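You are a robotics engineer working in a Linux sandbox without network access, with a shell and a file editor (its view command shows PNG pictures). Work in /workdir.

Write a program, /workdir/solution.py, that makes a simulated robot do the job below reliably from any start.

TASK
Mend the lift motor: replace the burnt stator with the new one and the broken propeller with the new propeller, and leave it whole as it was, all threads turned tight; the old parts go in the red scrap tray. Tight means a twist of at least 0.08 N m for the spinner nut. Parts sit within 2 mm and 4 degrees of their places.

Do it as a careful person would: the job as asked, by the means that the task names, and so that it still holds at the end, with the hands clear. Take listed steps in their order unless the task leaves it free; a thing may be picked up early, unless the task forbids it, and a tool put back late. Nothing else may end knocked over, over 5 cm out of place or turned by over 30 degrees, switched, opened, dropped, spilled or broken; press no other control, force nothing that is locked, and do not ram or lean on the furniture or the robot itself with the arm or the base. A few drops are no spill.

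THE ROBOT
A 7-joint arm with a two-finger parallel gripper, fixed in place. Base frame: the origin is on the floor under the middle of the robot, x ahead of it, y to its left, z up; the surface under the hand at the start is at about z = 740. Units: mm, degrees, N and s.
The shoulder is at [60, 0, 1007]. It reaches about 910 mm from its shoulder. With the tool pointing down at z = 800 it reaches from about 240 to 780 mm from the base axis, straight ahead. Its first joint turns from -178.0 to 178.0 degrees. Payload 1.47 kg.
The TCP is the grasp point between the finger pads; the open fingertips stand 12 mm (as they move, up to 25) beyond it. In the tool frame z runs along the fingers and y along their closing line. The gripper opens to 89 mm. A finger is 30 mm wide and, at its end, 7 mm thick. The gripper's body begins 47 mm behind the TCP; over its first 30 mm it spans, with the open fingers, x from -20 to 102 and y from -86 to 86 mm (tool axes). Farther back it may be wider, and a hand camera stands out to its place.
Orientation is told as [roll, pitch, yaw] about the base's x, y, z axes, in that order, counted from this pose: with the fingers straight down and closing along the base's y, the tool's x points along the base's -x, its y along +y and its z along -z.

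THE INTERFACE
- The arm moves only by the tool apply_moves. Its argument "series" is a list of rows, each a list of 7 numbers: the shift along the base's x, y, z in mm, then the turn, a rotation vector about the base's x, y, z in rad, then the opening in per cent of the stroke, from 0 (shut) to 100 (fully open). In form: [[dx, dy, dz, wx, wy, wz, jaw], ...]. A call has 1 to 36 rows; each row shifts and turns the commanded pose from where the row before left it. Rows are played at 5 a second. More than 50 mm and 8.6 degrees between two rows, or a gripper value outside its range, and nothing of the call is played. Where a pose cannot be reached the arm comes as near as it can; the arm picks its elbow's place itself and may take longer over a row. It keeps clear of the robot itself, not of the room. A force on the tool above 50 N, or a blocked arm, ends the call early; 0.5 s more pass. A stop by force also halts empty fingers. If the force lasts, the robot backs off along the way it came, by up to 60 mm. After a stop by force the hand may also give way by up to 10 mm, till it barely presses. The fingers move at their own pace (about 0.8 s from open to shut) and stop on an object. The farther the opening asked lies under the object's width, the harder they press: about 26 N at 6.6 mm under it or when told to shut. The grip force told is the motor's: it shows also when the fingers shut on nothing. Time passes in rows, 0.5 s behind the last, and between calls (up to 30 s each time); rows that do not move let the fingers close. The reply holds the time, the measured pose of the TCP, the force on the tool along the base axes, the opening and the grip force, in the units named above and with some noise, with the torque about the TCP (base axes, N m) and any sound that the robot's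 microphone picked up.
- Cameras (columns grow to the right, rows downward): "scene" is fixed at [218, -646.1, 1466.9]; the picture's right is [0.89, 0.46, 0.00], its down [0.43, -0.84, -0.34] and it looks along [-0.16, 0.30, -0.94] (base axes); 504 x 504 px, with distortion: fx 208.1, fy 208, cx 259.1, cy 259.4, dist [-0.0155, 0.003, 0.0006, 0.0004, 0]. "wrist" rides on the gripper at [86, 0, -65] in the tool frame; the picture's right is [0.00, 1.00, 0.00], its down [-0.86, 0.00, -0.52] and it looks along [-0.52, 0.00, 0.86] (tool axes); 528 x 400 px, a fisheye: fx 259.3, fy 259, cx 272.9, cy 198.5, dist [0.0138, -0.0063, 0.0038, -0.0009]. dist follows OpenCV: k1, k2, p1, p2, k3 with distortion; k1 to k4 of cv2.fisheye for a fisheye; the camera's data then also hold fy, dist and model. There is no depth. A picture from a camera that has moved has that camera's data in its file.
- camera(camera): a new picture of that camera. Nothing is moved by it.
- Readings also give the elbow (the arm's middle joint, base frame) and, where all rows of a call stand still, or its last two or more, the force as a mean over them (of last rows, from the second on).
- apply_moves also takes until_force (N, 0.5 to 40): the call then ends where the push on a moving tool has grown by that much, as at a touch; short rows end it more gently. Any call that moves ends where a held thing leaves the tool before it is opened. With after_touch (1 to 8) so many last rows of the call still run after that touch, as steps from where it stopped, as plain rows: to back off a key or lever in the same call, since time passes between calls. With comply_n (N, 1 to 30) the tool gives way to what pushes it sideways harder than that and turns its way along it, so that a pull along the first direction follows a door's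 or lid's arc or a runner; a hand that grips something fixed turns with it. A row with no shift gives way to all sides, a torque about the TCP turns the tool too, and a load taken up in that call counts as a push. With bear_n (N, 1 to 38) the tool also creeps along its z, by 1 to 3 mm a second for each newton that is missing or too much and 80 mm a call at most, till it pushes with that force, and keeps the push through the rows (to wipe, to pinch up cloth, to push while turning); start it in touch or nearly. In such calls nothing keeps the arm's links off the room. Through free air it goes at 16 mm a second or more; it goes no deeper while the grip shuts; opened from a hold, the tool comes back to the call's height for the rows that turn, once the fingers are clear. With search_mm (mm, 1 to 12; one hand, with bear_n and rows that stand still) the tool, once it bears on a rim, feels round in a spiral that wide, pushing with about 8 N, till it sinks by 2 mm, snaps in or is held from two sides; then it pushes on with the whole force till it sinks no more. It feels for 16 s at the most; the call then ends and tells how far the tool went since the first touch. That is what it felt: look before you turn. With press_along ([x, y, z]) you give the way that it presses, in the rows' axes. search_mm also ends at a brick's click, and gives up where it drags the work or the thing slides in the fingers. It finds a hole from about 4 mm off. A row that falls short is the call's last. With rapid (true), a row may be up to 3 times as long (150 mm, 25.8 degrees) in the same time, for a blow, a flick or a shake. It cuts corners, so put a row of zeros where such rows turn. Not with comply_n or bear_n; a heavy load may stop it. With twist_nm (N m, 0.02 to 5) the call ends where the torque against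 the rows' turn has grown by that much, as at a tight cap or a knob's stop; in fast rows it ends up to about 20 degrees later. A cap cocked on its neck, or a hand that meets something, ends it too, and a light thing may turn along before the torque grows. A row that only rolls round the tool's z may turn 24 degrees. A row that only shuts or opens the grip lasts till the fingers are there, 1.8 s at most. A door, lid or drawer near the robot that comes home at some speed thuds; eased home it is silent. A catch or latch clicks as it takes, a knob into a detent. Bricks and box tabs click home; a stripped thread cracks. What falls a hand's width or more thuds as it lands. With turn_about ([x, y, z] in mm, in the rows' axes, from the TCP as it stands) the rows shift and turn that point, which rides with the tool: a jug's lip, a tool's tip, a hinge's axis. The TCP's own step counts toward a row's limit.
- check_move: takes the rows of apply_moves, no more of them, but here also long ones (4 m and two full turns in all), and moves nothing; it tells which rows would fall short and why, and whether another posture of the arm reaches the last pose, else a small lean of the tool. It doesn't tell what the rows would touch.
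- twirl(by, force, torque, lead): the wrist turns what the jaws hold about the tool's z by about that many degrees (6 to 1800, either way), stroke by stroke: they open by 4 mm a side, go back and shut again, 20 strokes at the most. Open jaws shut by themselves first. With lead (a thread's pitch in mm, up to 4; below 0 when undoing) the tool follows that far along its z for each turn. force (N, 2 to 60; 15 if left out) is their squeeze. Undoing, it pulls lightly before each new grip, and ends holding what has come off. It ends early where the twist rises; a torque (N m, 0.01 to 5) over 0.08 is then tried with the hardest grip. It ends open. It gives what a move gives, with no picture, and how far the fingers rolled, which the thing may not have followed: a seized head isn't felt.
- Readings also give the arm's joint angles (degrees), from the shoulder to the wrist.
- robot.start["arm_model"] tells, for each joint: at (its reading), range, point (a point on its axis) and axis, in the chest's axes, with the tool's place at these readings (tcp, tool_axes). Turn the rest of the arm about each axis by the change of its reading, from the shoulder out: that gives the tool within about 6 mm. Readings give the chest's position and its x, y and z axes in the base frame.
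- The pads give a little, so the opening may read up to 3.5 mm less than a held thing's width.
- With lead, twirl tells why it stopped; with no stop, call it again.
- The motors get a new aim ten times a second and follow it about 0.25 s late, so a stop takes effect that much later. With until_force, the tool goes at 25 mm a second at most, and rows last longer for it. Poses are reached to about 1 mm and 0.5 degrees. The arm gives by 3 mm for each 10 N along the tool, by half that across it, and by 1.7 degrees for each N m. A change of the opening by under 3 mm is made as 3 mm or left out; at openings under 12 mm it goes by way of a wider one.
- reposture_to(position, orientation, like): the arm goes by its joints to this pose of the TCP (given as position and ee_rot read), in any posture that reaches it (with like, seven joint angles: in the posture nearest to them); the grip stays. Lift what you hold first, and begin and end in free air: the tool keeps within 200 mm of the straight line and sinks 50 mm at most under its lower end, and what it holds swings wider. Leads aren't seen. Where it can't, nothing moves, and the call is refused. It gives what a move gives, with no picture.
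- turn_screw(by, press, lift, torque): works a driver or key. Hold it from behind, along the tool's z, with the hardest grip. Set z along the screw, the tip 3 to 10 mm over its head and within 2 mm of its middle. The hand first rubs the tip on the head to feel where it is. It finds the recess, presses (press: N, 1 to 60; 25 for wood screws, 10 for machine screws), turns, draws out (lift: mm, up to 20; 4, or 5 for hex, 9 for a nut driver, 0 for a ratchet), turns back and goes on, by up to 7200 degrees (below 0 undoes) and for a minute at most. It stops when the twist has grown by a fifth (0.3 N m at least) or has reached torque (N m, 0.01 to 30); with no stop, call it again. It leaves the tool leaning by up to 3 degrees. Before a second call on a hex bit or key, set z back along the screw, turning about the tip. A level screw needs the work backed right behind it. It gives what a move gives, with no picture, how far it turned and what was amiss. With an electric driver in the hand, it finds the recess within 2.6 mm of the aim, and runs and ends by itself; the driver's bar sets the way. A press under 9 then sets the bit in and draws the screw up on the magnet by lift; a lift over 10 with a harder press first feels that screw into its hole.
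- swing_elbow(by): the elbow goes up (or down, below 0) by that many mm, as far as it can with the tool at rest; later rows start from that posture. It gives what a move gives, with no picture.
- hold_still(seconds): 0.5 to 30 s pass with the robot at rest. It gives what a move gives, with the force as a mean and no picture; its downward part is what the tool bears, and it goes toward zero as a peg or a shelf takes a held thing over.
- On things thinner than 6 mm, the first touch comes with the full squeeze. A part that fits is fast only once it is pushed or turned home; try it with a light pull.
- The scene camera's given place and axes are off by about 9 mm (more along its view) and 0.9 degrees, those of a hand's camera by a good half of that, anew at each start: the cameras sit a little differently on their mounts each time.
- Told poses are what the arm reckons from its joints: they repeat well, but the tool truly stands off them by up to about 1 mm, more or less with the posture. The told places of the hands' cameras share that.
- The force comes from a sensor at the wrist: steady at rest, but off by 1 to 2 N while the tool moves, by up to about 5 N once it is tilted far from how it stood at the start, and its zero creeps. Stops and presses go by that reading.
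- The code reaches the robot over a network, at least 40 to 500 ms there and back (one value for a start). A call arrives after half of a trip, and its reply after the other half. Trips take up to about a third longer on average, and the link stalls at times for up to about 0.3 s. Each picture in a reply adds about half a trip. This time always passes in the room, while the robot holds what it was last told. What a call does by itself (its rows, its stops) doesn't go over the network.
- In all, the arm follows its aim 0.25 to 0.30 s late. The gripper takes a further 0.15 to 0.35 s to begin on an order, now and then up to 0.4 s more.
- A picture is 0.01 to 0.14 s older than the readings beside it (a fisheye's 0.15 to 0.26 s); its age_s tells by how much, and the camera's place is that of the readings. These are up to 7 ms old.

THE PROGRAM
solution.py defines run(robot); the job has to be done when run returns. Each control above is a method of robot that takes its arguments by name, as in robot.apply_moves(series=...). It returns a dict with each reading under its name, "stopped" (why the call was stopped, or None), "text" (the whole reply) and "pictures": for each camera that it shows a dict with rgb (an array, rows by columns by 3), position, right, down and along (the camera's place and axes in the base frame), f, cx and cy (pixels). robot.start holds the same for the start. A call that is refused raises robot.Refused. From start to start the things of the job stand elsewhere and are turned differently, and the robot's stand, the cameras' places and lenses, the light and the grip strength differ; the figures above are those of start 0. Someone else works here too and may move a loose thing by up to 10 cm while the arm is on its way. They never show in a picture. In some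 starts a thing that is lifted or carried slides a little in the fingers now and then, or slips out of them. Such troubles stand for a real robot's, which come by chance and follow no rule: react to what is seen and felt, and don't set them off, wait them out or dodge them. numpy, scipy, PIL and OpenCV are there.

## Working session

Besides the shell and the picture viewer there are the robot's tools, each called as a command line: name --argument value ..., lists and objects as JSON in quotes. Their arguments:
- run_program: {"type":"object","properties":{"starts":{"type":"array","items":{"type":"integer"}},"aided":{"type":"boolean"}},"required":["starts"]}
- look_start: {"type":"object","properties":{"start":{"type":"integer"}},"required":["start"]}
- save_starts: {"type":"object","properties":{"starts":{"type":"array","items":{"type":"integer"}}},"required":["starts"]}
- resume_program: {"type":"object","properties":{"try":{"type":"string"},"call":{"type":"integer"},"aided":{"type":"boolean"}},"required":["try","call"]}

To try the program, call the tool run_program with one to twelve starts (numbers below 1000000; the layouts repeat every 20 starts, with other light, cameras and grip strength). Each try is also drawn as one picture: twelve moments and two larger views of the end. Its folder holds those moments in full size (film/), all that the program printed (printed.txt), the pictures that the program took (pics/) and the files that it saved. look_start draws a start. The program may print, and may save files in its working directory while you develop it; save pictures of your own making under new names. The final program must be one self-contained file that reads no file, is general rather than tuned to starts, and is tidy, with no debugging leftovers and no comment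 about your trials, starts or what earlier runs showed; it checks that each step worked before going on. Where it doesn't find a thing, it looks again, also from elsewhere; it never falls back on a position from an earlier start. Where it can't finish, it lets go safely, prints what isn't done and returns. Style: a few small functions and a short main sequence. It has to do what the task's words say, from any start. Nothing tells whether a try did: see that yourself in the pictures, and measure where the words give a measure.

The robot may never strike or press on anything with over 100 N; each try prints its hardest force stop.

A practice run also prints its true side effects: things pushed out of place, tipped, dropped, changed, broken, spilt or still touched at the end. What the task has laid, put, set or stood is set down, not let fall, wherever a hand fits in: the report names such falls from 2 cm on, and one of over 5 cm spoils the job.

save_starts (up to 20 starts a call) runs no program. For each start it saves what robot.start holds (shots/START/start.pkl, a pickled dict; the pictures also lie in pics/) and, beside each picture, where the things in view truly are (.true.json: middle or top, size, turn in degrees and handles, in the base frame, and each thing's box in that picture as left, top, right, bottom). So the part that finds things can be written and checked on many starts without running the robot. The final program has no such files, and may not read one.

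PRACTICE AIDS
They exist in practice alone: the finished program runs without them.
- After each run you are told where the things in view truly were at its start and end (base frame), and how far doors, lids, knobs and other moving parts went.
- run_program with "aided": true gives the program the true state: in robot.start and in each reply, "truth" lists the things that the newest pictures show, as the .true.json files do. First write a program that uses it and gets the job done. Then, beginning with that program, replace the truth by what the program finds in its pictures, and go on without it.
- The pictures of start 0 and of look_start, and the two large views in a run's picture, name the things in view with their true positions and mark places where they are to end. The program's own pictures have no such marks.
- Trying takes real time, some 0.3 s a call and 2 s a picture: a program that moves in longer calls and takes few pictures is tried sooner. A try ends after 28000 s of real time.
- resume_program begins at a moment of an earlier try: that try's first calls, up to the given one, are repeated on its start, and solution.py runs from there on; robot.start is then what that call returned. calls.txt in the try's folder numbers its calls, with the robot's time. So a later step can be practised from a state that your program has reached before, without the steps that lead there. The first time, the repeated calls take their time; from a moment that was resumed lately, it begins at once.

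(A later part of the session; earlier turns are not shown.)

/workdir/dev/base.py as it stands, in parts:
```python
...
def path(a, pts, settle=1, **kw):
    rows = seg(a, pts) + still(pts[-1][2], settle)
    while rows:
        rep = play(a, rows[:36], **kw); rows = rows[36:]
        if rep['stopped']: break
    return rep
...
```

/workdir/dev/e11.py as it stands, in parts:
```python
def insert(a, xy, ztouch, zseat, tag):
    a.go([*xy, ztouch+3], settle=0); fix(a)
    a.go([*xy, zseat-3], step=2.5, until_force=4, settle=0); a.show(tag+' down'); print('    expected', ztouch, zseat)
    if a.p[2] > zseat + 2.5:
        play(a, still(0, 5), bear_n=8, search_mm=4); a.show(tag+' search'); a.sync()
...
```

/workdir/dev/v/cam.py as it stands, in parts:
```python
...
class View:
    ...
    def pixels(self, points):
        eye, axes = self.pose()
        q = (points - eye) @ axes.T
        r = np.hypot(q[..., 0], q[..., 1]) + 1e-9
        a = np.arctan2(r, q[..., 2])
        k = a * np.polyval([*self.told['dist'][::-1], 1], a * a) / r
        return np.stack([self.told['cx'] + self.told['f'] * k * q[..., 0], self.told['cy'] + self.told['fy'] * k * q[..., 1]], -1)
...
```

run_program --starts '[0,1,2,3,4,7,8,11,13,14,15,19]' --aided true

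```text
start 0: the program ran to its end; ended at 28 s after 23 calls; force stops 0; side effects: none; picture: runs/019_start0/film.png
truly, at the start (base frame, mm): new stator middle [469.0, -579.0, 756.0], turned -46.0 degrees; new propeller middle [539.0, -433.0, 766.0], turned 135.0 degrees; motor bell middle [365.0, -542.0, 802.0], turned -135.0 degrees; spinner nut middle [365.0, -542.0, 833.0], turned -135.0 degrees; burnt stator middle [365.0, -542.0, 785.0], turned -135.0 degrees; broken propeller middle [375.0, -530.0, 806.0], turned -127.0 degrees; lift scrap top [243.0, -714.0, 753.0], turned -135.0 degrees
truly, at the end (base frame, mm): new stator middle [469.0, -579.0, 756.0], turned -46.0 degrees; new propeller middle [539.0, -433.0, 766.0], turned 135.0 degrees; propeller collar middle [365.0, -542.0, 816.0], turned -135.0 degrees; motor bell middle [365.0, -542.0, 802.0], turned -135.0 degrees; spinner nut middle [365.0, -542.0, 833.0], turned -135.0 degrees; burnt stator middle [365.0, -542.0, 785.0], turned -135.0 degrees; broken propeller middle [375.0, -530.0, 806.0], turned -127.0 degrees; lift scrap top [243.0, -714.0, 753.0], turned -135.0 degrees; blue project board middle [390.0, -567.0, 756.0], turned -135.0 degrees; motor test block middle [365.0, -542.0, 771.0], turned -135.0 degrees; lift motor leaflet middle [587.0, -751.0, 873.0], turned -134.0 degrees; red scrap tray middle [243.0, -714.0, 761.0], turned -135.0 degrees; blue club t-shirt middle [720.0, -259.0, 779.0], its own corners (two of the hem, then the upper outer ends) [[780.0, -205.0, 746.0], [739.0, -272.0, 745.0], [639.0, -201.0, 745.0], [814.0, -268.0, 747.0]], the middle of its top edge [618.0, -287.0, 746.0], 17% lying open; shirt tub middle [719.0, -246.0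, 782.0], turned 135.0 degrees
wall start 1798307420.3419707
wall end 1798307467.6498916

start 1: the program ran to its end; ended at 25 s after 23 calls; force stops 0; side effects: none; picture: runs/019_start1/film.png
truly, at the start (base frame, mm): new stator middle [444.0, -176.0, 747.0], turned 34.0 degrees; new propeller middle [645.0, -256.0, 766.0], turned 135.0 degrees; propeller collar middle [472.0, -366.0, 816.0], turned -135.0 degrees; motor bell middle [472.0, -366.0, 802.0], turned -135.0 degrees; spinner nut middle [472.0, -366.0, 833.0], turned -135.0 degrees; burnt stator middle [472.0, -366.0, 785.0], turned -135.0 degrees; broken propeller middle [481.0, -354.0, 806.0], turned -127.0 degrees; lift scrap top [349.0, -537.0, 753.0], turned -135.0 degrees; motor test block middle [472.0, -366.0, 771.0], turned -135.0 degrees; blue project board middle [496.0, -390.0, 756.0], turned -135.0 degrees
truly, at the end (base frame, mm): new stator middle [444.0, -176.0, 747.0], turned 34.0 degrees; new propeller middle [645.0, -256.0, 766.0], turned 135.0 degrees; propeller collar middle [472.0, -366.0, 816.0], turned -135.0 degrees; motor bell middle [472.0, -366.0, 802.0], turned -135.0 degrees; spinner nut middle [472.0, -366.0, 833.0], turned -135.0 degrees; burnt stator middle [472.0, -366.0, 785.0], turned -135.0 degrees; broken propeller middle [481.0, -354.0, 806.0], turned -127.0 degrees; lift scrap top [349.0, -537.0, 753.0], turned -135.0 degrees; motor test block middle [472.0, -366.0, 771.0], turned -135.0 degrees; blue project board middle [496.0, -390.0, 756.0], turned -135.0 degrees; red scrap tray middle [349.0, -537.0, 761.0], turned -135.0 degrees; blue club t-shirt middle [826.0, -82.0, 779.0], its own corners (two of the hem,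 then the upper outer ends) [[886.0, -28.0, 746.0], [845.0, -95.0, 745.0], [745.0, -24.0, 745.0], [921.0, -91.0, 747.0]], the middle of its top edge [724.0, -110.0, 746.0], 17% lying open; shirt tub middle [825.0, -69.0, 782.0], turned 135.0 degrees
wall start 1798307422.2517018
wall end 1798307466.6807046

start 2: the program ran to its end; ended at 27 s after 23 calls; force stops 0; side effects: none; picture: runs/019_start2/film.png
truly, at the start (base frame, mm): new stator middle [415.0, -418.0, 753.0], turned -131.0 degrees; new propeller middle [609.0, -433.0, 766.0], turned 135.0 degrees; propeller collar middle [436.0, -542.0, 816.0], turned -135.0 degrees; motor bell middle [436.0, -542.0, 802.0], turned -135.0 degrees; spinner nut middle [436.0, -542.0, 833.0], turned -135.0 degrees; burnt stator middle [436.0, -542.0, 785.0], turned -135.0 degrees; broken propeller middle [445.0, -530.0, 806.0], turned -127.0 degrees; lift scrap top [314.0, -714.0, 753.0], turned -135.0 degrees
truly, at the end (base frame, mm): new stator middle [415.0, -418.0, 753.0], turned -131.0 degrees; new propeller middle [609.0, -433.0, 766.0], turned 135.0 degrees; propeller collar middle [436.0, -542.0, 816.0], turned -135.0 degrees; motor bell middle [436.0, -542.0, 802.0], turned -135.0 degrees; spinner nut middle [436.0, -542.0, 833.0], turned -135.0 degrees; burnt stator middle [436.0, -542.0, 785.0], turned -135.0 degrees; broken propeller middle [445.0, -530.0, 806.0], turned -127.0 degrees; lift scrap top [314.0, -714.0, 753.0], turned -135.0 degrees; motor test block middle [436.0, -542.0, 771.0], turned -135.0 degrees; blue project board middle [461.0, -567.0, 756.0], turned -135.0 degrees; red scrap tray middle [314.0, -714.0, 761.0], turned -135.0 degrees; lift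 motor leaflet middle [637.0, -764.0, 873.0], turned -128.0 degrees; blue club t-shirt middle [791.0, -259.0, 779.0], its own corners (two of the hem, then the upper outer ends) [[851.0, -205.0, 746.0], [810.0, -272.0, 745.0], [709.0, -201.0, 745.0], [885.0, -268.0, 747.0]], the middle of its top edge [688.0, -287.0, 746.0], 17% lying open; shirt tub middle [790.0, -246.0, 782.0], turned 135.0 degrees
wall start 1798307446.2391572
wall end 1798307495.3201647

start 3: the program ran to its end; ended at 31 s after 23 calls; force stops 0; side effects: none; picture: runs/019_start3/film.png
truly, at the start (base frame, mm): new stator middle [668.0, -381.0, 754.0], turned -16.0 degrees; new propeller middle [574.0, -398.0, 766.0], turned 135.0 degrees; propeller collar middle [401.0, -507.0, 816.0], turned -135.0 degrees; motor bell middle [401.0, -507.0, 802.0], turned -135.0 degrees; spinner nut middle [401.0, -507.0, 833.0], turned -135.0 degrees; burnt stator middle [401.0, -507.0, 785.0], turned -135.0 degrees; broken propeller middle [410.0, -495.0, 806.0], turned -127.0 degrees; lift scrap top [278.0, -679.0, 753.0], turned -135.0 degrees; blue club t-shirt middle [755.0, -224.0, 779.0], its own corners (two of the hem, then the upper outer ends) [[816.0, -170.0, 746.0], [775.0, -236.0, 745.0], [674.0, -166.0, 745.0], [850.0, -232.0, 747.0]], the middle of its top edge [653.0, -251.0, 746.0], 17% lying open
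truly, at the end (base frame, mm): new stator middle [668.0, -381.0, 754.0], turned -16.0 degrees; new propeller middle [574.0, -398.0, 766.0], turned 135.0 degrees; motor bell middle [401.0, -507.0, 802.0], turned -135.0 degrees; broken propeller middle [410.0, -495.0, 806.0], turned -127.0 degrees; blue club t-shirt middle [755.0, -224.0, 779.0], its own corners (two of the hem, then the upper outer ends) [[816.0, -170.0, 746.0], [775.0, -236.0, 745.0], [674.0, -166.0, 745.0], [850.0, -232.0, 747.0]], the middle of its top edge [653.0, -251.0, 746.0], 17% lying open; shirt tub middle [754.0, -210.0, 782.0], turned 135.0 degrees; blue project board middle [426.0, -532.0, 756.0], turned -135.0 degrees; motor test block middle [401.0, -507.0, 771.0], turned -135.0 degrees; lift motor leaflet middle [608.0, -716.0, 873.0], turned -139.0 degrees
wall start 1798307447.6057239
wall end 1798307499.3301957

start 4: the program ran to its end; ended at 24 s after 23 calls; force stops 0; side effects: none; picture: runs/019_start4/film.png
truly, at the start (base frame, mm): new stator middle [702.0, 112.0, 756.0], turned -50.0 degrees; new propeller middle [637.0, 175.0, 766.0], turned -180.0 degrees; propeller collar middle [592.0, -25.0, 816.0], turned -90.0 degrees; motor bell middle [592.0, -25.0, 802.0], turned -90.0 degrees; spinner nut middle [592.0, -25.0, 833.0], turned -90.0 degrees; broken propeller middle [590.0, -10.0, 806.0], turned -82.0 degrees; lift scrap top [627.0, -233.0, 753.0], turned -90.0 degrees; landing pad middle [607.0, -463.0, 764.0], its own corners [[616.0, -469.0, 741.0], [533.0, -375.0, 750.0], [596.0, -412.0, 830.0], [711.0, -577.0, 741.0]], 19% lying open; red scrap tray middle [627.0, -233.0, 761.0], turned -90.0 degrees
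truly, at the end (base frame, mm): new stator middle [702.0, 112.0, 756.0], turned -50.0 degrees; new propeller middle [637.0, 175.0, 766.0], turned -180.0 degrees; propeller collar middle [592.0, -25.0, 816.0], turned -90.0 degrees; motor bell middle [592.0, -25.0, 802.0], turned -90.0 degrees; spinner nut middle [592.0, -25.0, 833.0], turned -90.0 degrees; burnt stator middle [592.0, -25.0, 785.0], turned -90.0 degrees; broken propeller middle [590.0, -10.0, 806.0], turned -82.0 degrees; lift scrap top [627.0, -233.0, 753.0], turned -90.0 degrees; blue project board middle [627.0, -25.0, 756.0], turned -90.0 degrees; motor test block middle [592.0, -25.0, 771.0], turned -90.0 degrees; lift motor leaflet middle [895.0, -43.0, 873.0], turned -94.0 degrees; blue club t-shirt middle [642.0, 426.0, 779.0], its own corners (two of the hem, then the upper outer ends) [[647.0, 507.0, 746.0], [665.0, 431.0, 745.0], [544.0, 410.0, 745.0], [715.0, 487.0, 747.0]], the middle of its top edge [589.0, 334.0, 746.0], 17% lying open; shirt tub middle [632.0, 435.0, 782.0], turned 180.0 degrees; red scrap tray middle [627.0, -233.0, 761.0], turned -90.0 degrees
wall start 1798307418.6029956
wall end 1798307457.6775723

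start 7: the program ran to its end; ended at 24 s after 23 calls; force stops 0; side effects: none; picture: runs/019_start7/film.png
truly, at the start (base frame, mm): new stator middle [646.0, -315.0, 756.0], turned -31.0 degrees; new propeller middle [574.0, -327.0, 766.0], turned 135.0 degrees; propeller collar middle [401.0, -436.0, 816.0], turned -135.0 degrees; motor bell middle [401.0, -436.0, 802.0], turned -135.0 degrees; spinner nut middle [401.0, -436.0, 833.0], turned -135.0 degrees; burnt stator middle [401.0, -436.0, 785.0], turned -135.0 degrees; broken propeller middle [410.0, -424.0, 806.0], turned -127.0 degrees; lift scrap top [279.0, -608.0, 753.0], turned -135.0 degrees; motor test block middle [401.0, -436.0, 771.0], turned -135.0 degrees; blue project board middle [426.0, -461.0, 756.0], turned -135.0 degrees; red scrap tray middle [279.0, -608.0, 761.0], turned -135.0 degrees
truly, at the end (base frame, mm): new stator middle [646.0, -315.0, 756.0], turned -31.0 degrees; new propeller middle [574.0, -327.0, 766.0], turned 135.0 degrees; motor bell middle [401.0, -436.0, 802.0], turned -135.0 degrees; spinner nut middle [401.0, -436.0, 833.0], turned -135.0 degrees; burnt stator middle [401.0, -436.0, 785.0], turned -135.0 degrees; broken propeller middle [410.0, -424.0, 806.0], turned -127.0 degrees; lift scrap top [279.0, -608.0, 753.0], turned -135.0 degrees; blue club t-shirt middle [755.0, -153.0, 779.0], its own corners (two of the hem, then the upper outer ends) [[816.0, -99.0, 746.0], [775.0, -165.0, 745.0], [674.0, -95.0, 745.0], [850.0, -162.0, 747.0]], the middle of its top edge [653.0, -181.0, 746.0], 17% lying open; shirt tub middle [754.0, -139.0, 782.0], turned 135.0 degrees; blue project board middle [426.0, -461.0, 756.0],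 turned -135.0 degrees; motor test block middle [401.0, -436.0, 771.0], turned -135.0 degrees; lift motor leaflet middle [597.0, -654.0, 873.0], turned -134.0 degrees
wall start 1798307481.788871
wall end 1798307519.6419795

start 8: the program ran to its end; ended at 34 s after 23 calls; force stops 0; side effects: none; picture: runs/019_start8/film.png
truly, at the start (base frame, mm): new stator middle [503.0, -347.0, 756.0], turned -9.0 degrees; new propeller middle [716.0, -327.0, 766.0], turned 135.0 degrees; motor bell middle [542.0, -436.0, 802.0], turned -135.0 degrees; spinner nut middle [542.0, -436.0, 833.0], turned -135.0 degrees; broken propeller middle [551.0, -424.0, 806.0], turned -127.0 degrees; lift scrap top [420.0, -608.0, 753.0], turned -135.0 degrees; landing pad middle [243.0, -757.0, 764.0], its own corners [[245.0, -767.0, 741.0], [253.0, -642.0, 750.0], [271.0, -712.0, 830.0], [236.0, -911.0, 741.0]], 19% lying open
truly, at the end (base frame, mm): new stator middle [503.0, -347.0, 756.0], turned -9.0 degrees; new propeller middle [716.0, -327.0, 766.0], turned 135.0 degrees; propeller collar middle [542.0, -436.0, 816.0], turned -135.0 degrees; motor bell middle [542.0, -436.0, 802.0], turned -135.0 degrees; spinner nut middle [542.0, -436.0, 833.0], turned -135.0 degrees; burnt stator middle [542.0, -436.0, 785.0], turned -135.0 degrees; broken propeller middle [551.0, -424.0, 806.0], turned -127.0 degrees; lift scrap top [420.0, -608.0, 753.0], turned -135.0 degrees; motor test block middle [542.0, -436.0, 771.0], turned -135.0 degrees; blue project board middle [567.0, -461.0, 756.0], turned -135.0 degrees; red scrap tray middle [420.0, -608.0, 761.0], turned -135.0 degrees; lift motor leaflet middle [747.0, -650.0, 873.0], turned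 -138.0 degrees
wall start 1798307419.7600722
wall end 1798307470.2064576

start 11: the program ran to its end; ended at 25 s after 23 calls; force stops 0; side effects: none; picture: runs/019_start11/film.png
truly, at the start (base frame, mm): new stator middle [642.0, -281.0, 754.0], turned -1.0 degrees; new propeller middle [609.0, -362.0, 766.0], turned 135.0 degrees; propeller collar middle [436.0, -472.0, 816.0], turned -135.0 degrees; motor bell middle [436.0, -472.0, 802.0], turned -135.0 degrees; spinner nut middle [436.0, -472.0, 833.0], turned -135.0 degrees; burnt stator middle [436.0, -472.0, 785.0], turned -135.0 degrees; broken propeller middle [445.0, -460.0, 806.0], turned -127.0 degrees; lift scrap top [314.0, -644.0, 753.0], turned -135.0 degrees; red scrap tray middle [314.0, -644.0, 761.0], turned -135.0 degrees; motor test block middle [436.0, -472.0, 771.0], turned -135.0 degrees; blue project board middle [461.0, -496.0, 756.0], turned -135.0 degrees; landing pad middle [137.0, -793.0, 764.0], its own corners [[139.0, -802.0, 741.0], [147.0, -677.0, 750.0], [165.0, -748.0, 830.0], [130.0, -946.0, 741.0]], 19% lying open
truly, at the end (base frame, mm): new stator middle [642.0, -281.0, 754.0], turned -1.0 degrees; new propeller middle [609.0, -362.0, 766.0], turned 135.0 degrees; motor bell middle [436.0, -472.0, 802.0], turned -135.0 degrees; spinner nut middle [436.0, -472.0, 833.0], turned -135.0 degrees; burnt stator middle [436.0, -472.0, 785.0], turned -135.0 degrees; broken propeller middle [445.0, -460.0, 806.0], turned -127.0 degrees; lift scrap top [314.0, -644.0, 753.0], turned -135.0 degrees; blue club t-shirt middle [791.0, -188.0, 779.0], its own corners (two of the hem, then the upper outer ends) [[851.0, -134.0, 746.0], [810.0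, -201.0, 745.0], [709.0, -130.0, 745.0], [885.0, -197.0, 747.0]], the middle of its top edge [688.0, -216.0, 746.0], 17% lying open; shirt tub middle [790.0, -175.0, 782.0], turned 135.0 degrees; motor test block middle [436.0, -472.0, 771.0], turned -135.0 degrees; blue project board middle [461.0, -496.0, 756.0], turned -135.0 degrees; lift motor leaflet middle [649.0, -654.0, 873.0], turned -137.0 degrees
wall start 1798307483.4481058
wall end 1798307523.685864

start 13: the program ran to its end; ended at 28 s after 23 calls; force stops 0; side effects: none; picture: runs/019_start13/film.png
truly, at the start (base frame, mm): new stator middle [572.0, -296.0, 756.0], turned -16.0 degrees; new propeller middle [716.0, -327.0, 766.0], turned 135.0 degrees; motor bell middle [542.0, -436.0, 802.0], turned -135.0 degrees; spinner nut middle [542.0, -436.0, 833.0], turned -135.0 degrees; broken propeller middle [551.0, -424.0, 806.0], turned -127.0 degrees; lift scrap top [420.0, -608.0, 753.0], turned -135.0 degrees; motor test block middle [542.0, -436.0, 771.0], turned -135.0 degrees; blue project board middle [567.0, -461.0, 756.0], turned -135.0 degrees
truly, at the end (base frame, mm): new stator middle [572.0, -296.0, 756.0], turned -16.0 degrees; new propeller middle [716.0, -327.0, 766.0], turned 135.0 degrees; propeller collar middle [542.0, -436.0, 816.0], turned -135.0 degrees; motor bell middle [542.0, -436.0, 802.0], turned -135.0 degrees; spinner nut middle [542.0, -436.0, 833.0], turned -135.0 degrees; burnt stator middle [542.0, -436.0, 785.0], turned -135.0 degrees; broken propeller middle [551.0, -424.0, 806.0], turned -127.0 degrees; lift scrap top [420.0, -608.0, 753.0], turned -135.0 degrees; motor test block middle [542.0, -436.0, 771.0],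 turned -135.0 degrees; blue project board middle [567.0, -461.0, 756.0], turned -135.0 degrees; lift motor leaflet middle [760.0, -616.0, 873.0], turned -135.0 degrees; blue club t-shirt middle [897.0, -153.0, 779.0], its own corners (two of the hem, then the upper outer ends) [[957.0, -99.0, 746.0], [916.0, -165.0, 745.0], [816.0, -95.0, 745.0], [991.0, -162.0, 747.0]], the middle of its top edge [794.0, -181.0, 746.0], 17% lying open; red scrap tray middle [420.0, -608.0, 761.0], turned -135.0 degrees; shirt tub middle [896.0, -139.0, 782.0], turned 135.0 degrees
wall start 1798307446.0136847
wall end 1798307495.3326068

start 14: the program ran to its end; ended at 31 s after 23 calls; force stops 0; side effects: none; picture: runs/019_start14/film.png
truly, at the start (base frame, mm): new stator middle [708.0, 238.0, 756.0], turned 151.0 degrees; new propeller middle [637.0, 175.0, 766.0], turned -180.0 degrees; motor bell middle [592.0, -25.0, 802.0], turned -90.0 degrees; spinner nut middle [592.0, -25.0, 833.0], turned -90.0 degrees; burnt stator middle [592.0, -25.0, 785.0], turned -90.0 degrees; broken propeller middle [590.0, -10.0, 806.0], turned -82.0 degrees; lift scrap top [627.0, -233.0, 753.0], turned -90.0 degrees; motor test block middle [592.0, -25.0, 771.0], turned -90.0 degrees; blue project board middle [627.0, -25.0, 756.0], turned -90.0 degrees; red scrap tray middle [627.0, -233.0, 761.0], turned -90.0 degrees
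truly, at the end (base frame, mm): new stator middle [708.0, 238.0, 756.0], turned 151.0 degrees; new propeller middle [637.0, 175.0, 766.0], turned -180.0 degrees; motor bell middle [592.0, -25.0, 802.0], turned -90.0 degrees; spinner nut middle [592.0, -25.0, 833.0], turned -90.0 degrees; broken propeller middle [590.0, -10.0, 806.0], turned -82.0 degrees; lift scrap top [627.0, -233.0, 753.0], turned -90.0 degrees; blue club t-shirt middle [642.0, 426.0, 779.0], its own corners (two of the hem, then the upper outer ends) [[646.0, 507.0, 746.0], [665.0, 431.0, 745.0], [543.0, 410.0, 745.0], [715.0, 487.0, 747.0]], the middle of its top edge [589.0, 334.0, 746.0], 17% lying open; shirt tub middle [632.0, 435.0, 782.0], turned -180.0 degrees; blue project board middle [627.0, -25.0, 756.0], turned -90.0 degrees; motor test block middle [592.0, -25.0, 771.0], turned -90.0 degrees; lift motor leaflet middle [878.0, -50.0, 873.0], turned -86.0 degrees
wall start 1798307443.4515672
wall end 1798307492.1516755

start 15: the program ran to its end; ended at 44 s after 24 calls; force stops 0; side effects: none; picture: runs/019_start15/film.png
truly, at the start (base frame, mm): new stator middle [481.0, -354.0, 753.0], turned 82.0 degrees; new propeller middle [716.0, -327.0, 766.0], turned 135.0 degrees; propeller collar middle [542.0, -436.0, 816.0], turned -135.0 degrees; motor bell middle [542.0, -436.0, 802.0], turned -135.0 degrees; spinner nut middle [542.0, -436.0, 833.0], turned -135.0 degrees; burnt stator middle [542.0, -436.0, 785.0], turned -135.0 degrees; broken propeller middle [551.0, -424.0, 806.0], turned -127.0 degrees; lift scrap top [420.0, -608.0, 753.0], turned -135.0 degrees
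truly, at the end (base frame, mm): new stator middle [481.0, -354.0, 753.0], turned 82.0 degrees; new propeller middle [716.0, -327.0, 766.0], turned 135.0 degrees; propeller collar middle [542.0, -436.0, 816.0], turned -135.0 degrees; motor bell middle [542.0, -436.0, 802.0], turned -135.0 degrees; spinner nut middle [542.0, -436.0, 833.0], turned -135.0 degrees; burnt stator middle [542.0, -436.0, 785.0], turned -135.0 degrees; broken propeller middle [551.0, -424.0, 806.0], turned -127.0 degrees; lift scrap top [420.0, -608.0, 753.0], turned -135.0 degrees; motor test block middle [542.0, -436.0, 771.0], turned -135.0 degrees; blue project board middle [567.0, -461.0, 756.0], turned -135.0 degrees; red scrap tray middle [420.0, -608.0, 761.0], turned -135.0 degrees; lift motor leaflet middle [741.0, -655.0, 873.0], turned -138.0 degrees
wall start 1798307482.1437073
wall end 1798307535.465573

start 19: the program ran to its end; ended at 29 s after 23 calls; force stops 0; side effects: none; picture: runs/019_start19/film.png
truly, at the start (base frame, mm): new stator middle [558.0, -496.0, 756.0], turned -77.0 degrees; new propeller middle [609.0, -433.0, 766.0], turned 135.0 degrees; propeller collar middle [436.0, -542.0, 816.0], turned -135.0 degrees; motor bell middle [436.0, -542.0, 802.0], turned -135.0 degrees; spinner nut middle [436.0, -542.0, 833.0], turned -135.0 degrees; burnt stator middle [436.0, -542.0, 785.0], turned -135.0 degrees; broken propeller middle [445.0, -530.0, 806.0], turned -127.0 degrees; lift scrap top [314.0, -714.0, 753.0], turned -135.0 degrees; motor test block middle [436.0, -542.0, 771.0], turned -135.0 degrees
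truly, at the end (base frame, mm): new stator middle [558.0, -496.0, 756.0], turned -77.0 degrees; new propeller middle [609.0, -433.0, 766.0], turned 135.0 degrees; propeller collar middle [436.0, -542.0, 816.0], turned -135.0 degrees; motor bell middle [436.0, -542.0, 802.0], turned -135.0 degrees; spinner nut middle [436.0, -542.0, 833.0], turned -135.0 degrees; burnt stator middle [436.0, -542.0, 785.0], turned -135.0 degrees; broken propeller middle [445.0, -530.0, 806.0], turned -127.0 degrees; lift scrap top [314.0, -714.0, 753.0], turned -135.0 degrees; motor test block middle [436.0, -542.0, 771.0], turned -135.0 degrees; blue project board middle [461.0, -567.0, 756.0], turned -135.0 degrees; lift motor leaflet middle [642.0, -742.0, 873.0], turned -134.0 degrees; blue club t-shirt middle [791.0, -259.0, 779.0], its own corners (two of the hem, then the upper outer ends) [[851.0, -205.0, 746.0], [810.0, -272.0, 745.0], [709.0, -201.0, 745.0], [885.0, -268.0, 747.0]], the middle of its top edge [688.0, -287.0, 746.0], 17% lying open; red scrap tray middle [314.0, -714.0, 761.0], turned -135.0 degrees; shirt tub middle [790.0, -246.0, 782.0], turned 135.0 degrees
wall start 1798307480.0530121
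wall end 1798307522.8602803
```

```bash
cd /workdir; head -3 runs/019_*/printed.txt; cat runs/019_start15/log.txt; echo; cat runs/019_start14/log.txt
```

```text
==> runs/019_start0/printed.txt <==
wall start 1798307420.3419707
wall end 1798307467.6498916

==> runs/019_start1/printed.txt <==
wall start 1798307422.2517018
wall end 1798307466.6807046

==> runs/019_start11/printed.txt <==
wall start 1798307483.4481058
wall end 1798307523.685864

==> runs/019_start13/printed.txt <==
wall start 1798307446.0136847
wall end 1798307495.3326068

==> runs/019_start14/printed.txt <==
wall start 1798307443.4515672
wall end 1798307492.1516755

==> runs/019_start15/printed.txt <==
wall start 1798307482.1437073
wall end 1798307535.465573

==> runs/019_start19/printed.txt <==
wall start 1798307480.0530121
wall end 1798307522.8602803

==> runs/019_start2/printed.txt <==
wall start 1798307446.2391572
wall end 1798307495.3201647

==> runs/019_start3/printed.txt <==
wall start 1798307447.6057239
wall end 1798307499.3301957

==> runs/019_start4/printed.txt <==
wall start 1798307418.6029956
wall end 1798307457.6775723

==> runs/019_start7/printed.txt <==
wall start 1798307481.788871
wall end 1798307519.6419795

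==> runs/019_start8/printed.txt <==
wall start 1798307419.7600722
wall end 1798307470.2064576
('over', 11.2, [580.7, -378.1, 1039.3], [0.1, -0.2, 45.2], [128.9, -42.9, -147.5, 47.8, -21.3, 93.9, 107.2], 11.7)
('m', 14.0, [541.2, -440.9, 905.1], [-0.1, 0.3, 45.2], [118.4, -43.6, -149.4, 69.6, -22.0, 72.3, 103.4], 15.3)
('m', 16.4, [542.2, -436.1, 850.0], [0.2, 0.0, 44.7], [118.8, -45.8, -151.3, 74.9, -22.3, 64.9, 104.8], 19.4)
('m', 19.2, [542.1, -435.8, 850.2], [0.0, -0.1, 104.8], [112.5, -48.9, -140.9, 74.5, -31.0, 67.2, 49.0], 22.8)
('m', 21.9, [542.1, -436.0, 849.9], [0.1, 0.1, 164.7], [107.5, -52.6, -131.5, 74.3, -39.4, 69.9, -7.1], 26.8)
('m', 24.6, [542.1, -436.5, 850.2], [0.0, -0.2, -135.2], [104.0, -56.9, -123.2, 73.1, -47.1, 73.7, -64.2], 30.6)
('m', 27.7, [542.2, -435.2, 900.3], [0.2, -0.1, -180.0], [106.5, -51.4, -126.3, 70.0, -40.4, 77.2, -22.5], 34.9)
('new propeller', 31.1, [686.2, -311.6, 889.5], [0.1, 0.2, 134.9], [137.2, -61.8, -136.8, 44.0, -37.6, 83.7, 30.9], 39.6)
('new propeller', 34.1, [686.6, -312.8, 820.7], [-0.1, -0.2, 135.0], [134.7, -65.5, -136.6, 50.3, -39.9, 76.0, 32.7], 43.1)
('new stator', 38.9, [480.9, -353.4, 890.3], [-0.4, 0.2, 44.9], [108.2, -23.1, -143.9, 104.8, -16.3, 56.8, 106.2], 49.0)
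('new stator', 41.3, [482.1, -354.4, 809.9], [0.1, 0.2, 45.0], [111.0, -31.2, -147.6, 107.5, -22.3, 47.8, 109.9], 52.2)
('over', 4.1, [568.7, 42.2, 1040.6], [0.0, -0.3, 90.0], [-106.9, -25.2, 96.6, 96.4, 25.6, 81.4, 76.3], 6.1)
('m', 6.3, [595.4, -29.1, 904.2], [-0.1, 0.2, 90.0], [-125.1, -35.9, 110.1, 105.2, 37.0, 65.9, 62.2], 11.0)
('m', 8.2, [591.9, -24.9, 850.0], [-0.1, 0.2, 90.0], [-127.1, -38.8, 115.3, 109.4, 41.0, 59.1, 60.1], 14.5)
('m', 10.4, [591.5, -25.0, 850.3], [-0.1, 0.2, 150.1], [-134.2, -31.3, 125.4, 110.5, 31.4, 54.4, 5.9], 19.1)
('m', 12.6, [591.7, -24.7, 850.1], [0.0, 0.0, -149.9], [-143.1, -26.3, 136.3, 110.9, 23.0, 51.7, -48.5], 25.3)
('m', 14.8, [592.2, -24.8, 850.3], [0.0, 0.0, -90.0], [-148.6, -24.3, 142.7, 111.0, 18.8, 50.8, -105.6], 29.6)
('m', 17.4, [592.3, -24.6, 900.3], [0.2, 0.2, -135.2], [-138.7, -22.4, 130.8, 108.2, 20.0, 58.0, -61.3], 33.8)
('new propeller', 20.4, [636.5, 175.4, 890.1], [0.0, -0.2, -180.0], [-126.7, -39.7, 130.9, 88.0, 31.7, 67.1, -1.9], 37.8)
('new propeller', 22.8, [637.2, 174.6, 820.7], [-0.3, 0.0, -179.8], [-128.7, -44.3, 135.2, 91.8, 35.5, 58.9, -4.4], 40.9)
('new stator', 27.0, [707.8, 238.6, 889.8], [0.0, 0.3, 89.8], [-137.1, -63.4, 123.3, 49.1, 48.3, 85.6, 93.9], 44.7)
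('new stator', 28.8, [708.0, 237.2, 812.9], [0.3, -0.2, 89.8], [-135.6, -66.7, 127.2, 56.2, 49.1, 76.3, 91.6], 47.6)
```

```bash
cd /workdir && cat > dev/v/load.py <<'EOF'
import sys, pickle, glob, re, time
sys.path.insert(0,'/workdir/dev/v')
from cam import *
def load(pat='runs/019_start*/data.pkl'):
    D={}
    for f in sorted(glob.glob(pat), key=lambda f:int(re.search(r'start(\d+)',f)[1])):
        D[int(re.search(r'start(\d+)',f)[1])]=pickle.load(open(f,'rb'))
    return D
def sheet(L,cols,name,sc=1):
    L=[np.clip(x,0,255).astype(np.uint8) for x in L]
    L=[np.dstack([x]*3) if x.ndim==2 else x for x in L]
    while len(L)%cols: L.append(np.zeros_like(L[0]))
    im=np.vstack([np.hstack(L[i:i+cols]) for i in range(0,len(L),cols)])[:,:,::-1]
    cv2.imwrite(name,cv2.resize(im,None,fx=sc,fy=sc,interpolation=cv2.INTER_CUBIC if sc>=1 else cv2.INTER_AREA))
EOF
python3 - <<'EOF'
import sys; sys.path.insert(0,'dev/v')
from load import *
D=load()
L=[]
for s,d in D.items():
    for k in (1,2,3,4,5,6):
        L.append(d[k][1]['rgb'][140:330,195:355])
sheet(L,12,'view/a.png',1)
L=[d[0][1]['rgb'] for d in D.values()]
sheet(L,4,'view/b.png',0.9)
EOF
```

```text
(no output)
```

View /workdir/view/a.png

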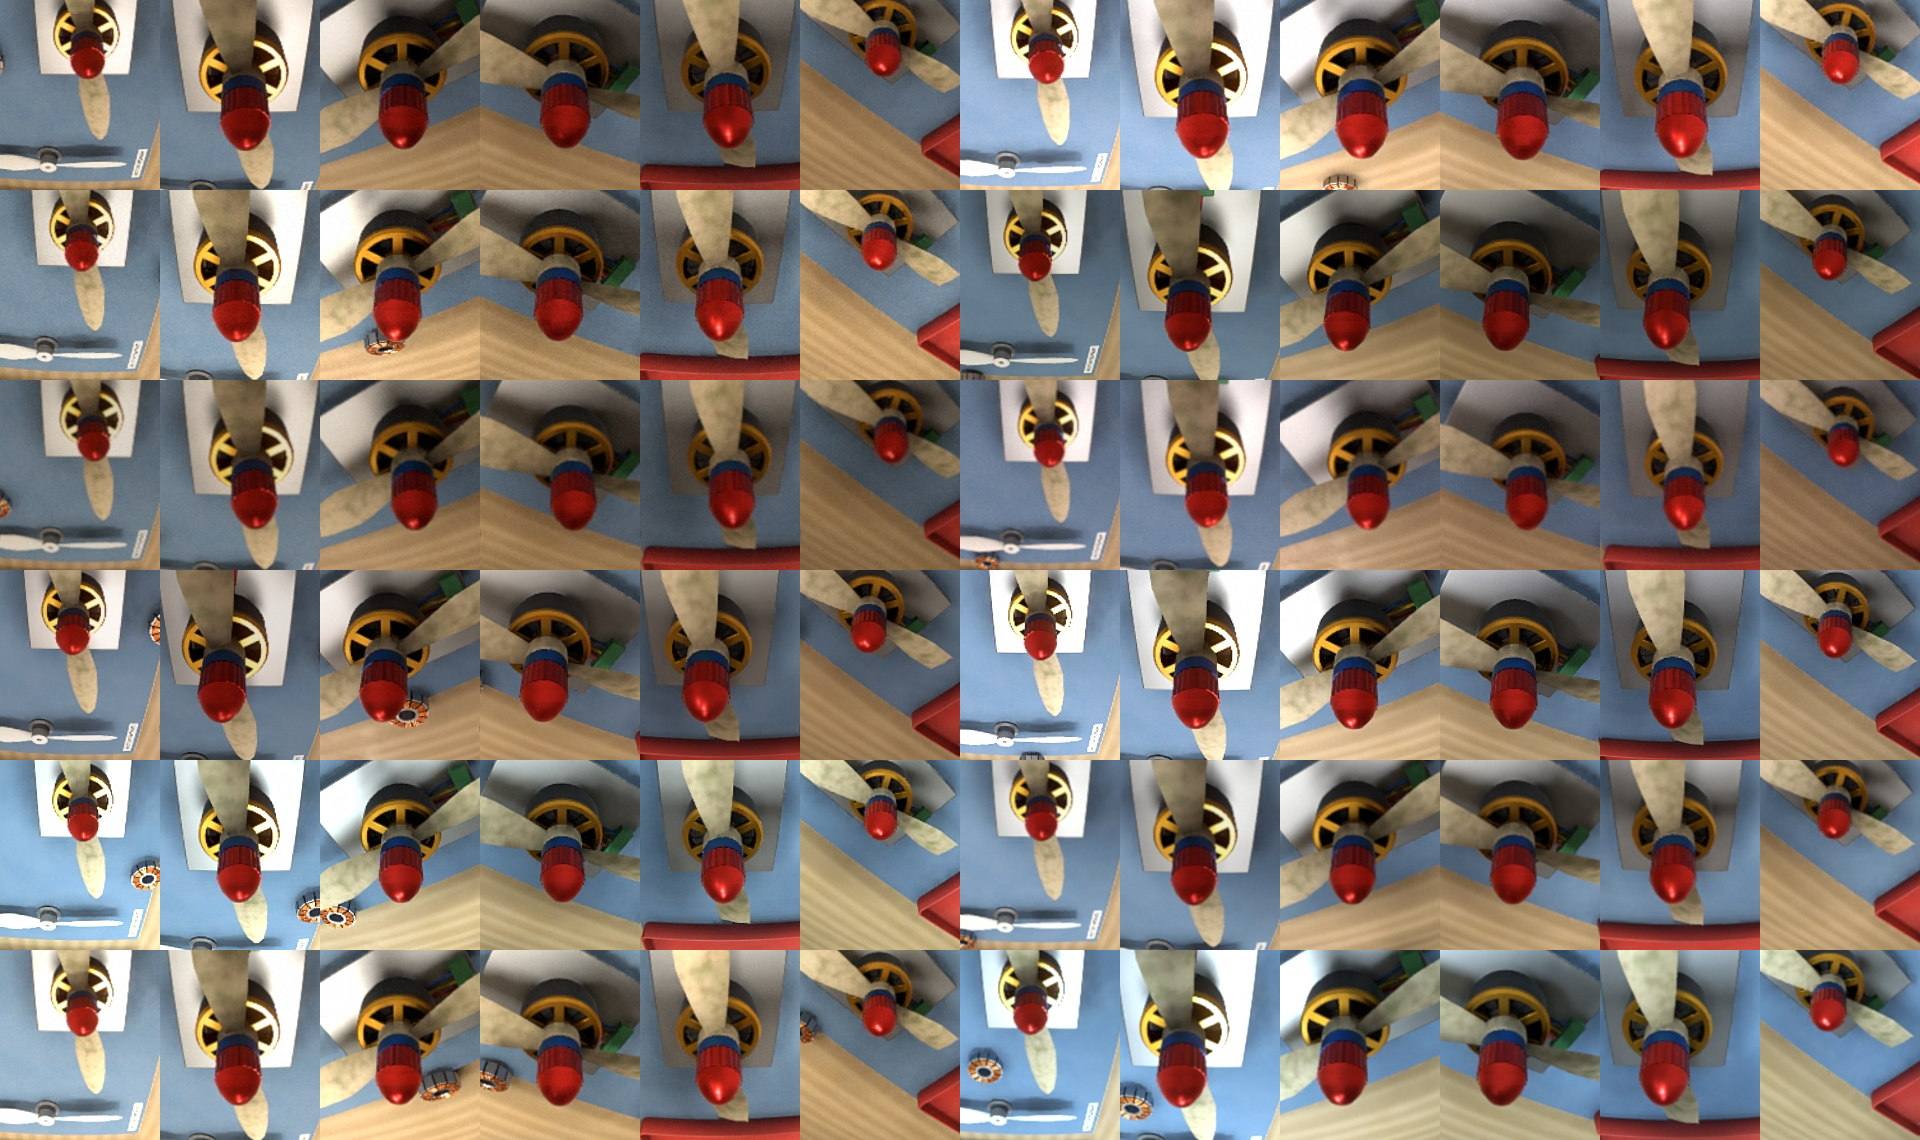

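View /workdir/view/b.png

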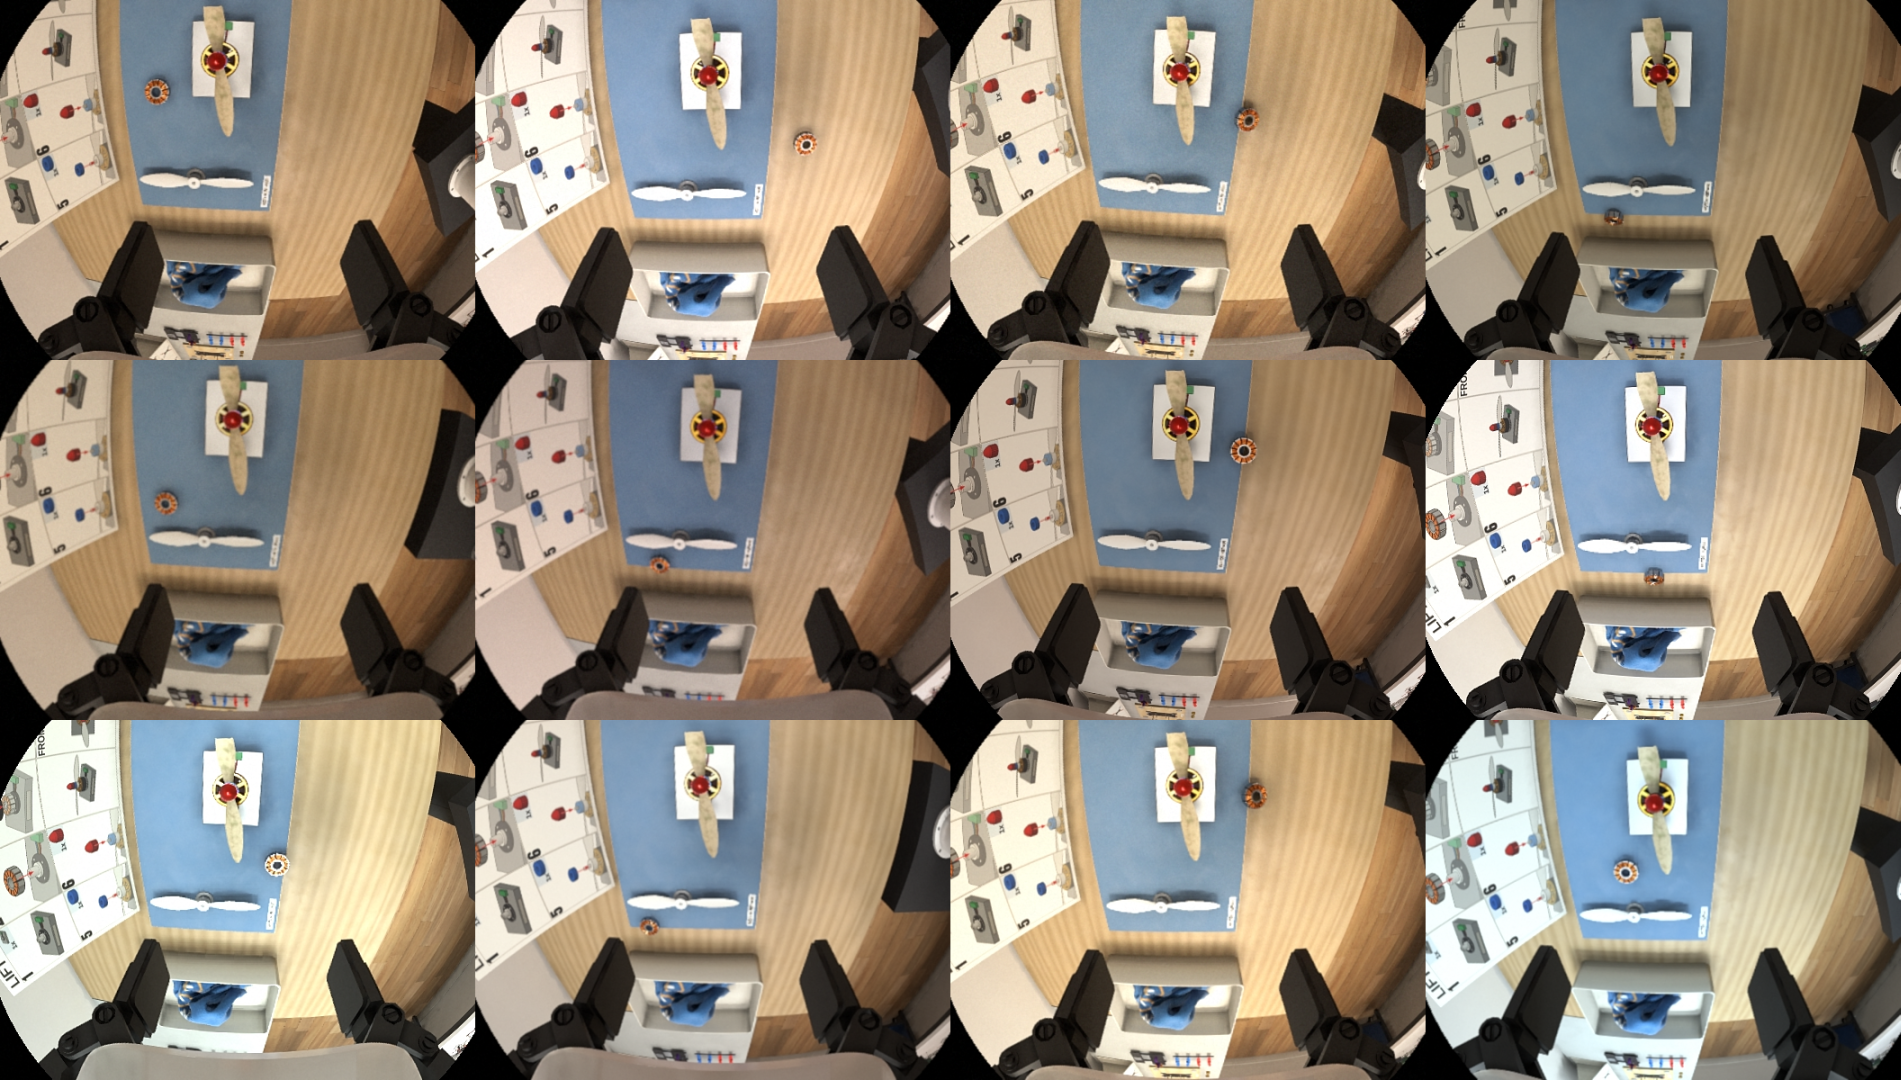

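```bash
cd /workdir && python3 - <<'EOF'
import sys; sys.path.insert(0,'dev/v')
from load import *
D=load()
L=[];M=[]
for s,d in D.items():
    for k,name in ((9,'new stator'),(10,'new stator'),(7,'new propeller'),(8,'new propeller')):
        t=d[k][3][name]; v=View(d[k][1],np.zeros(6))
        px=v.pixels(np.array(t['centre'],float)).astype(int)
        im=np.pad(d[k][1]['rgb'],((80,80),(80,80),(0,0)))[px[1]+20:px[1]+140,px[0]+20:px[0]+140]
        (L if k>8 else M).append(im)
sheet(L+M,8,'view/a.png',2)
EOF
```

```text
(no output)
```

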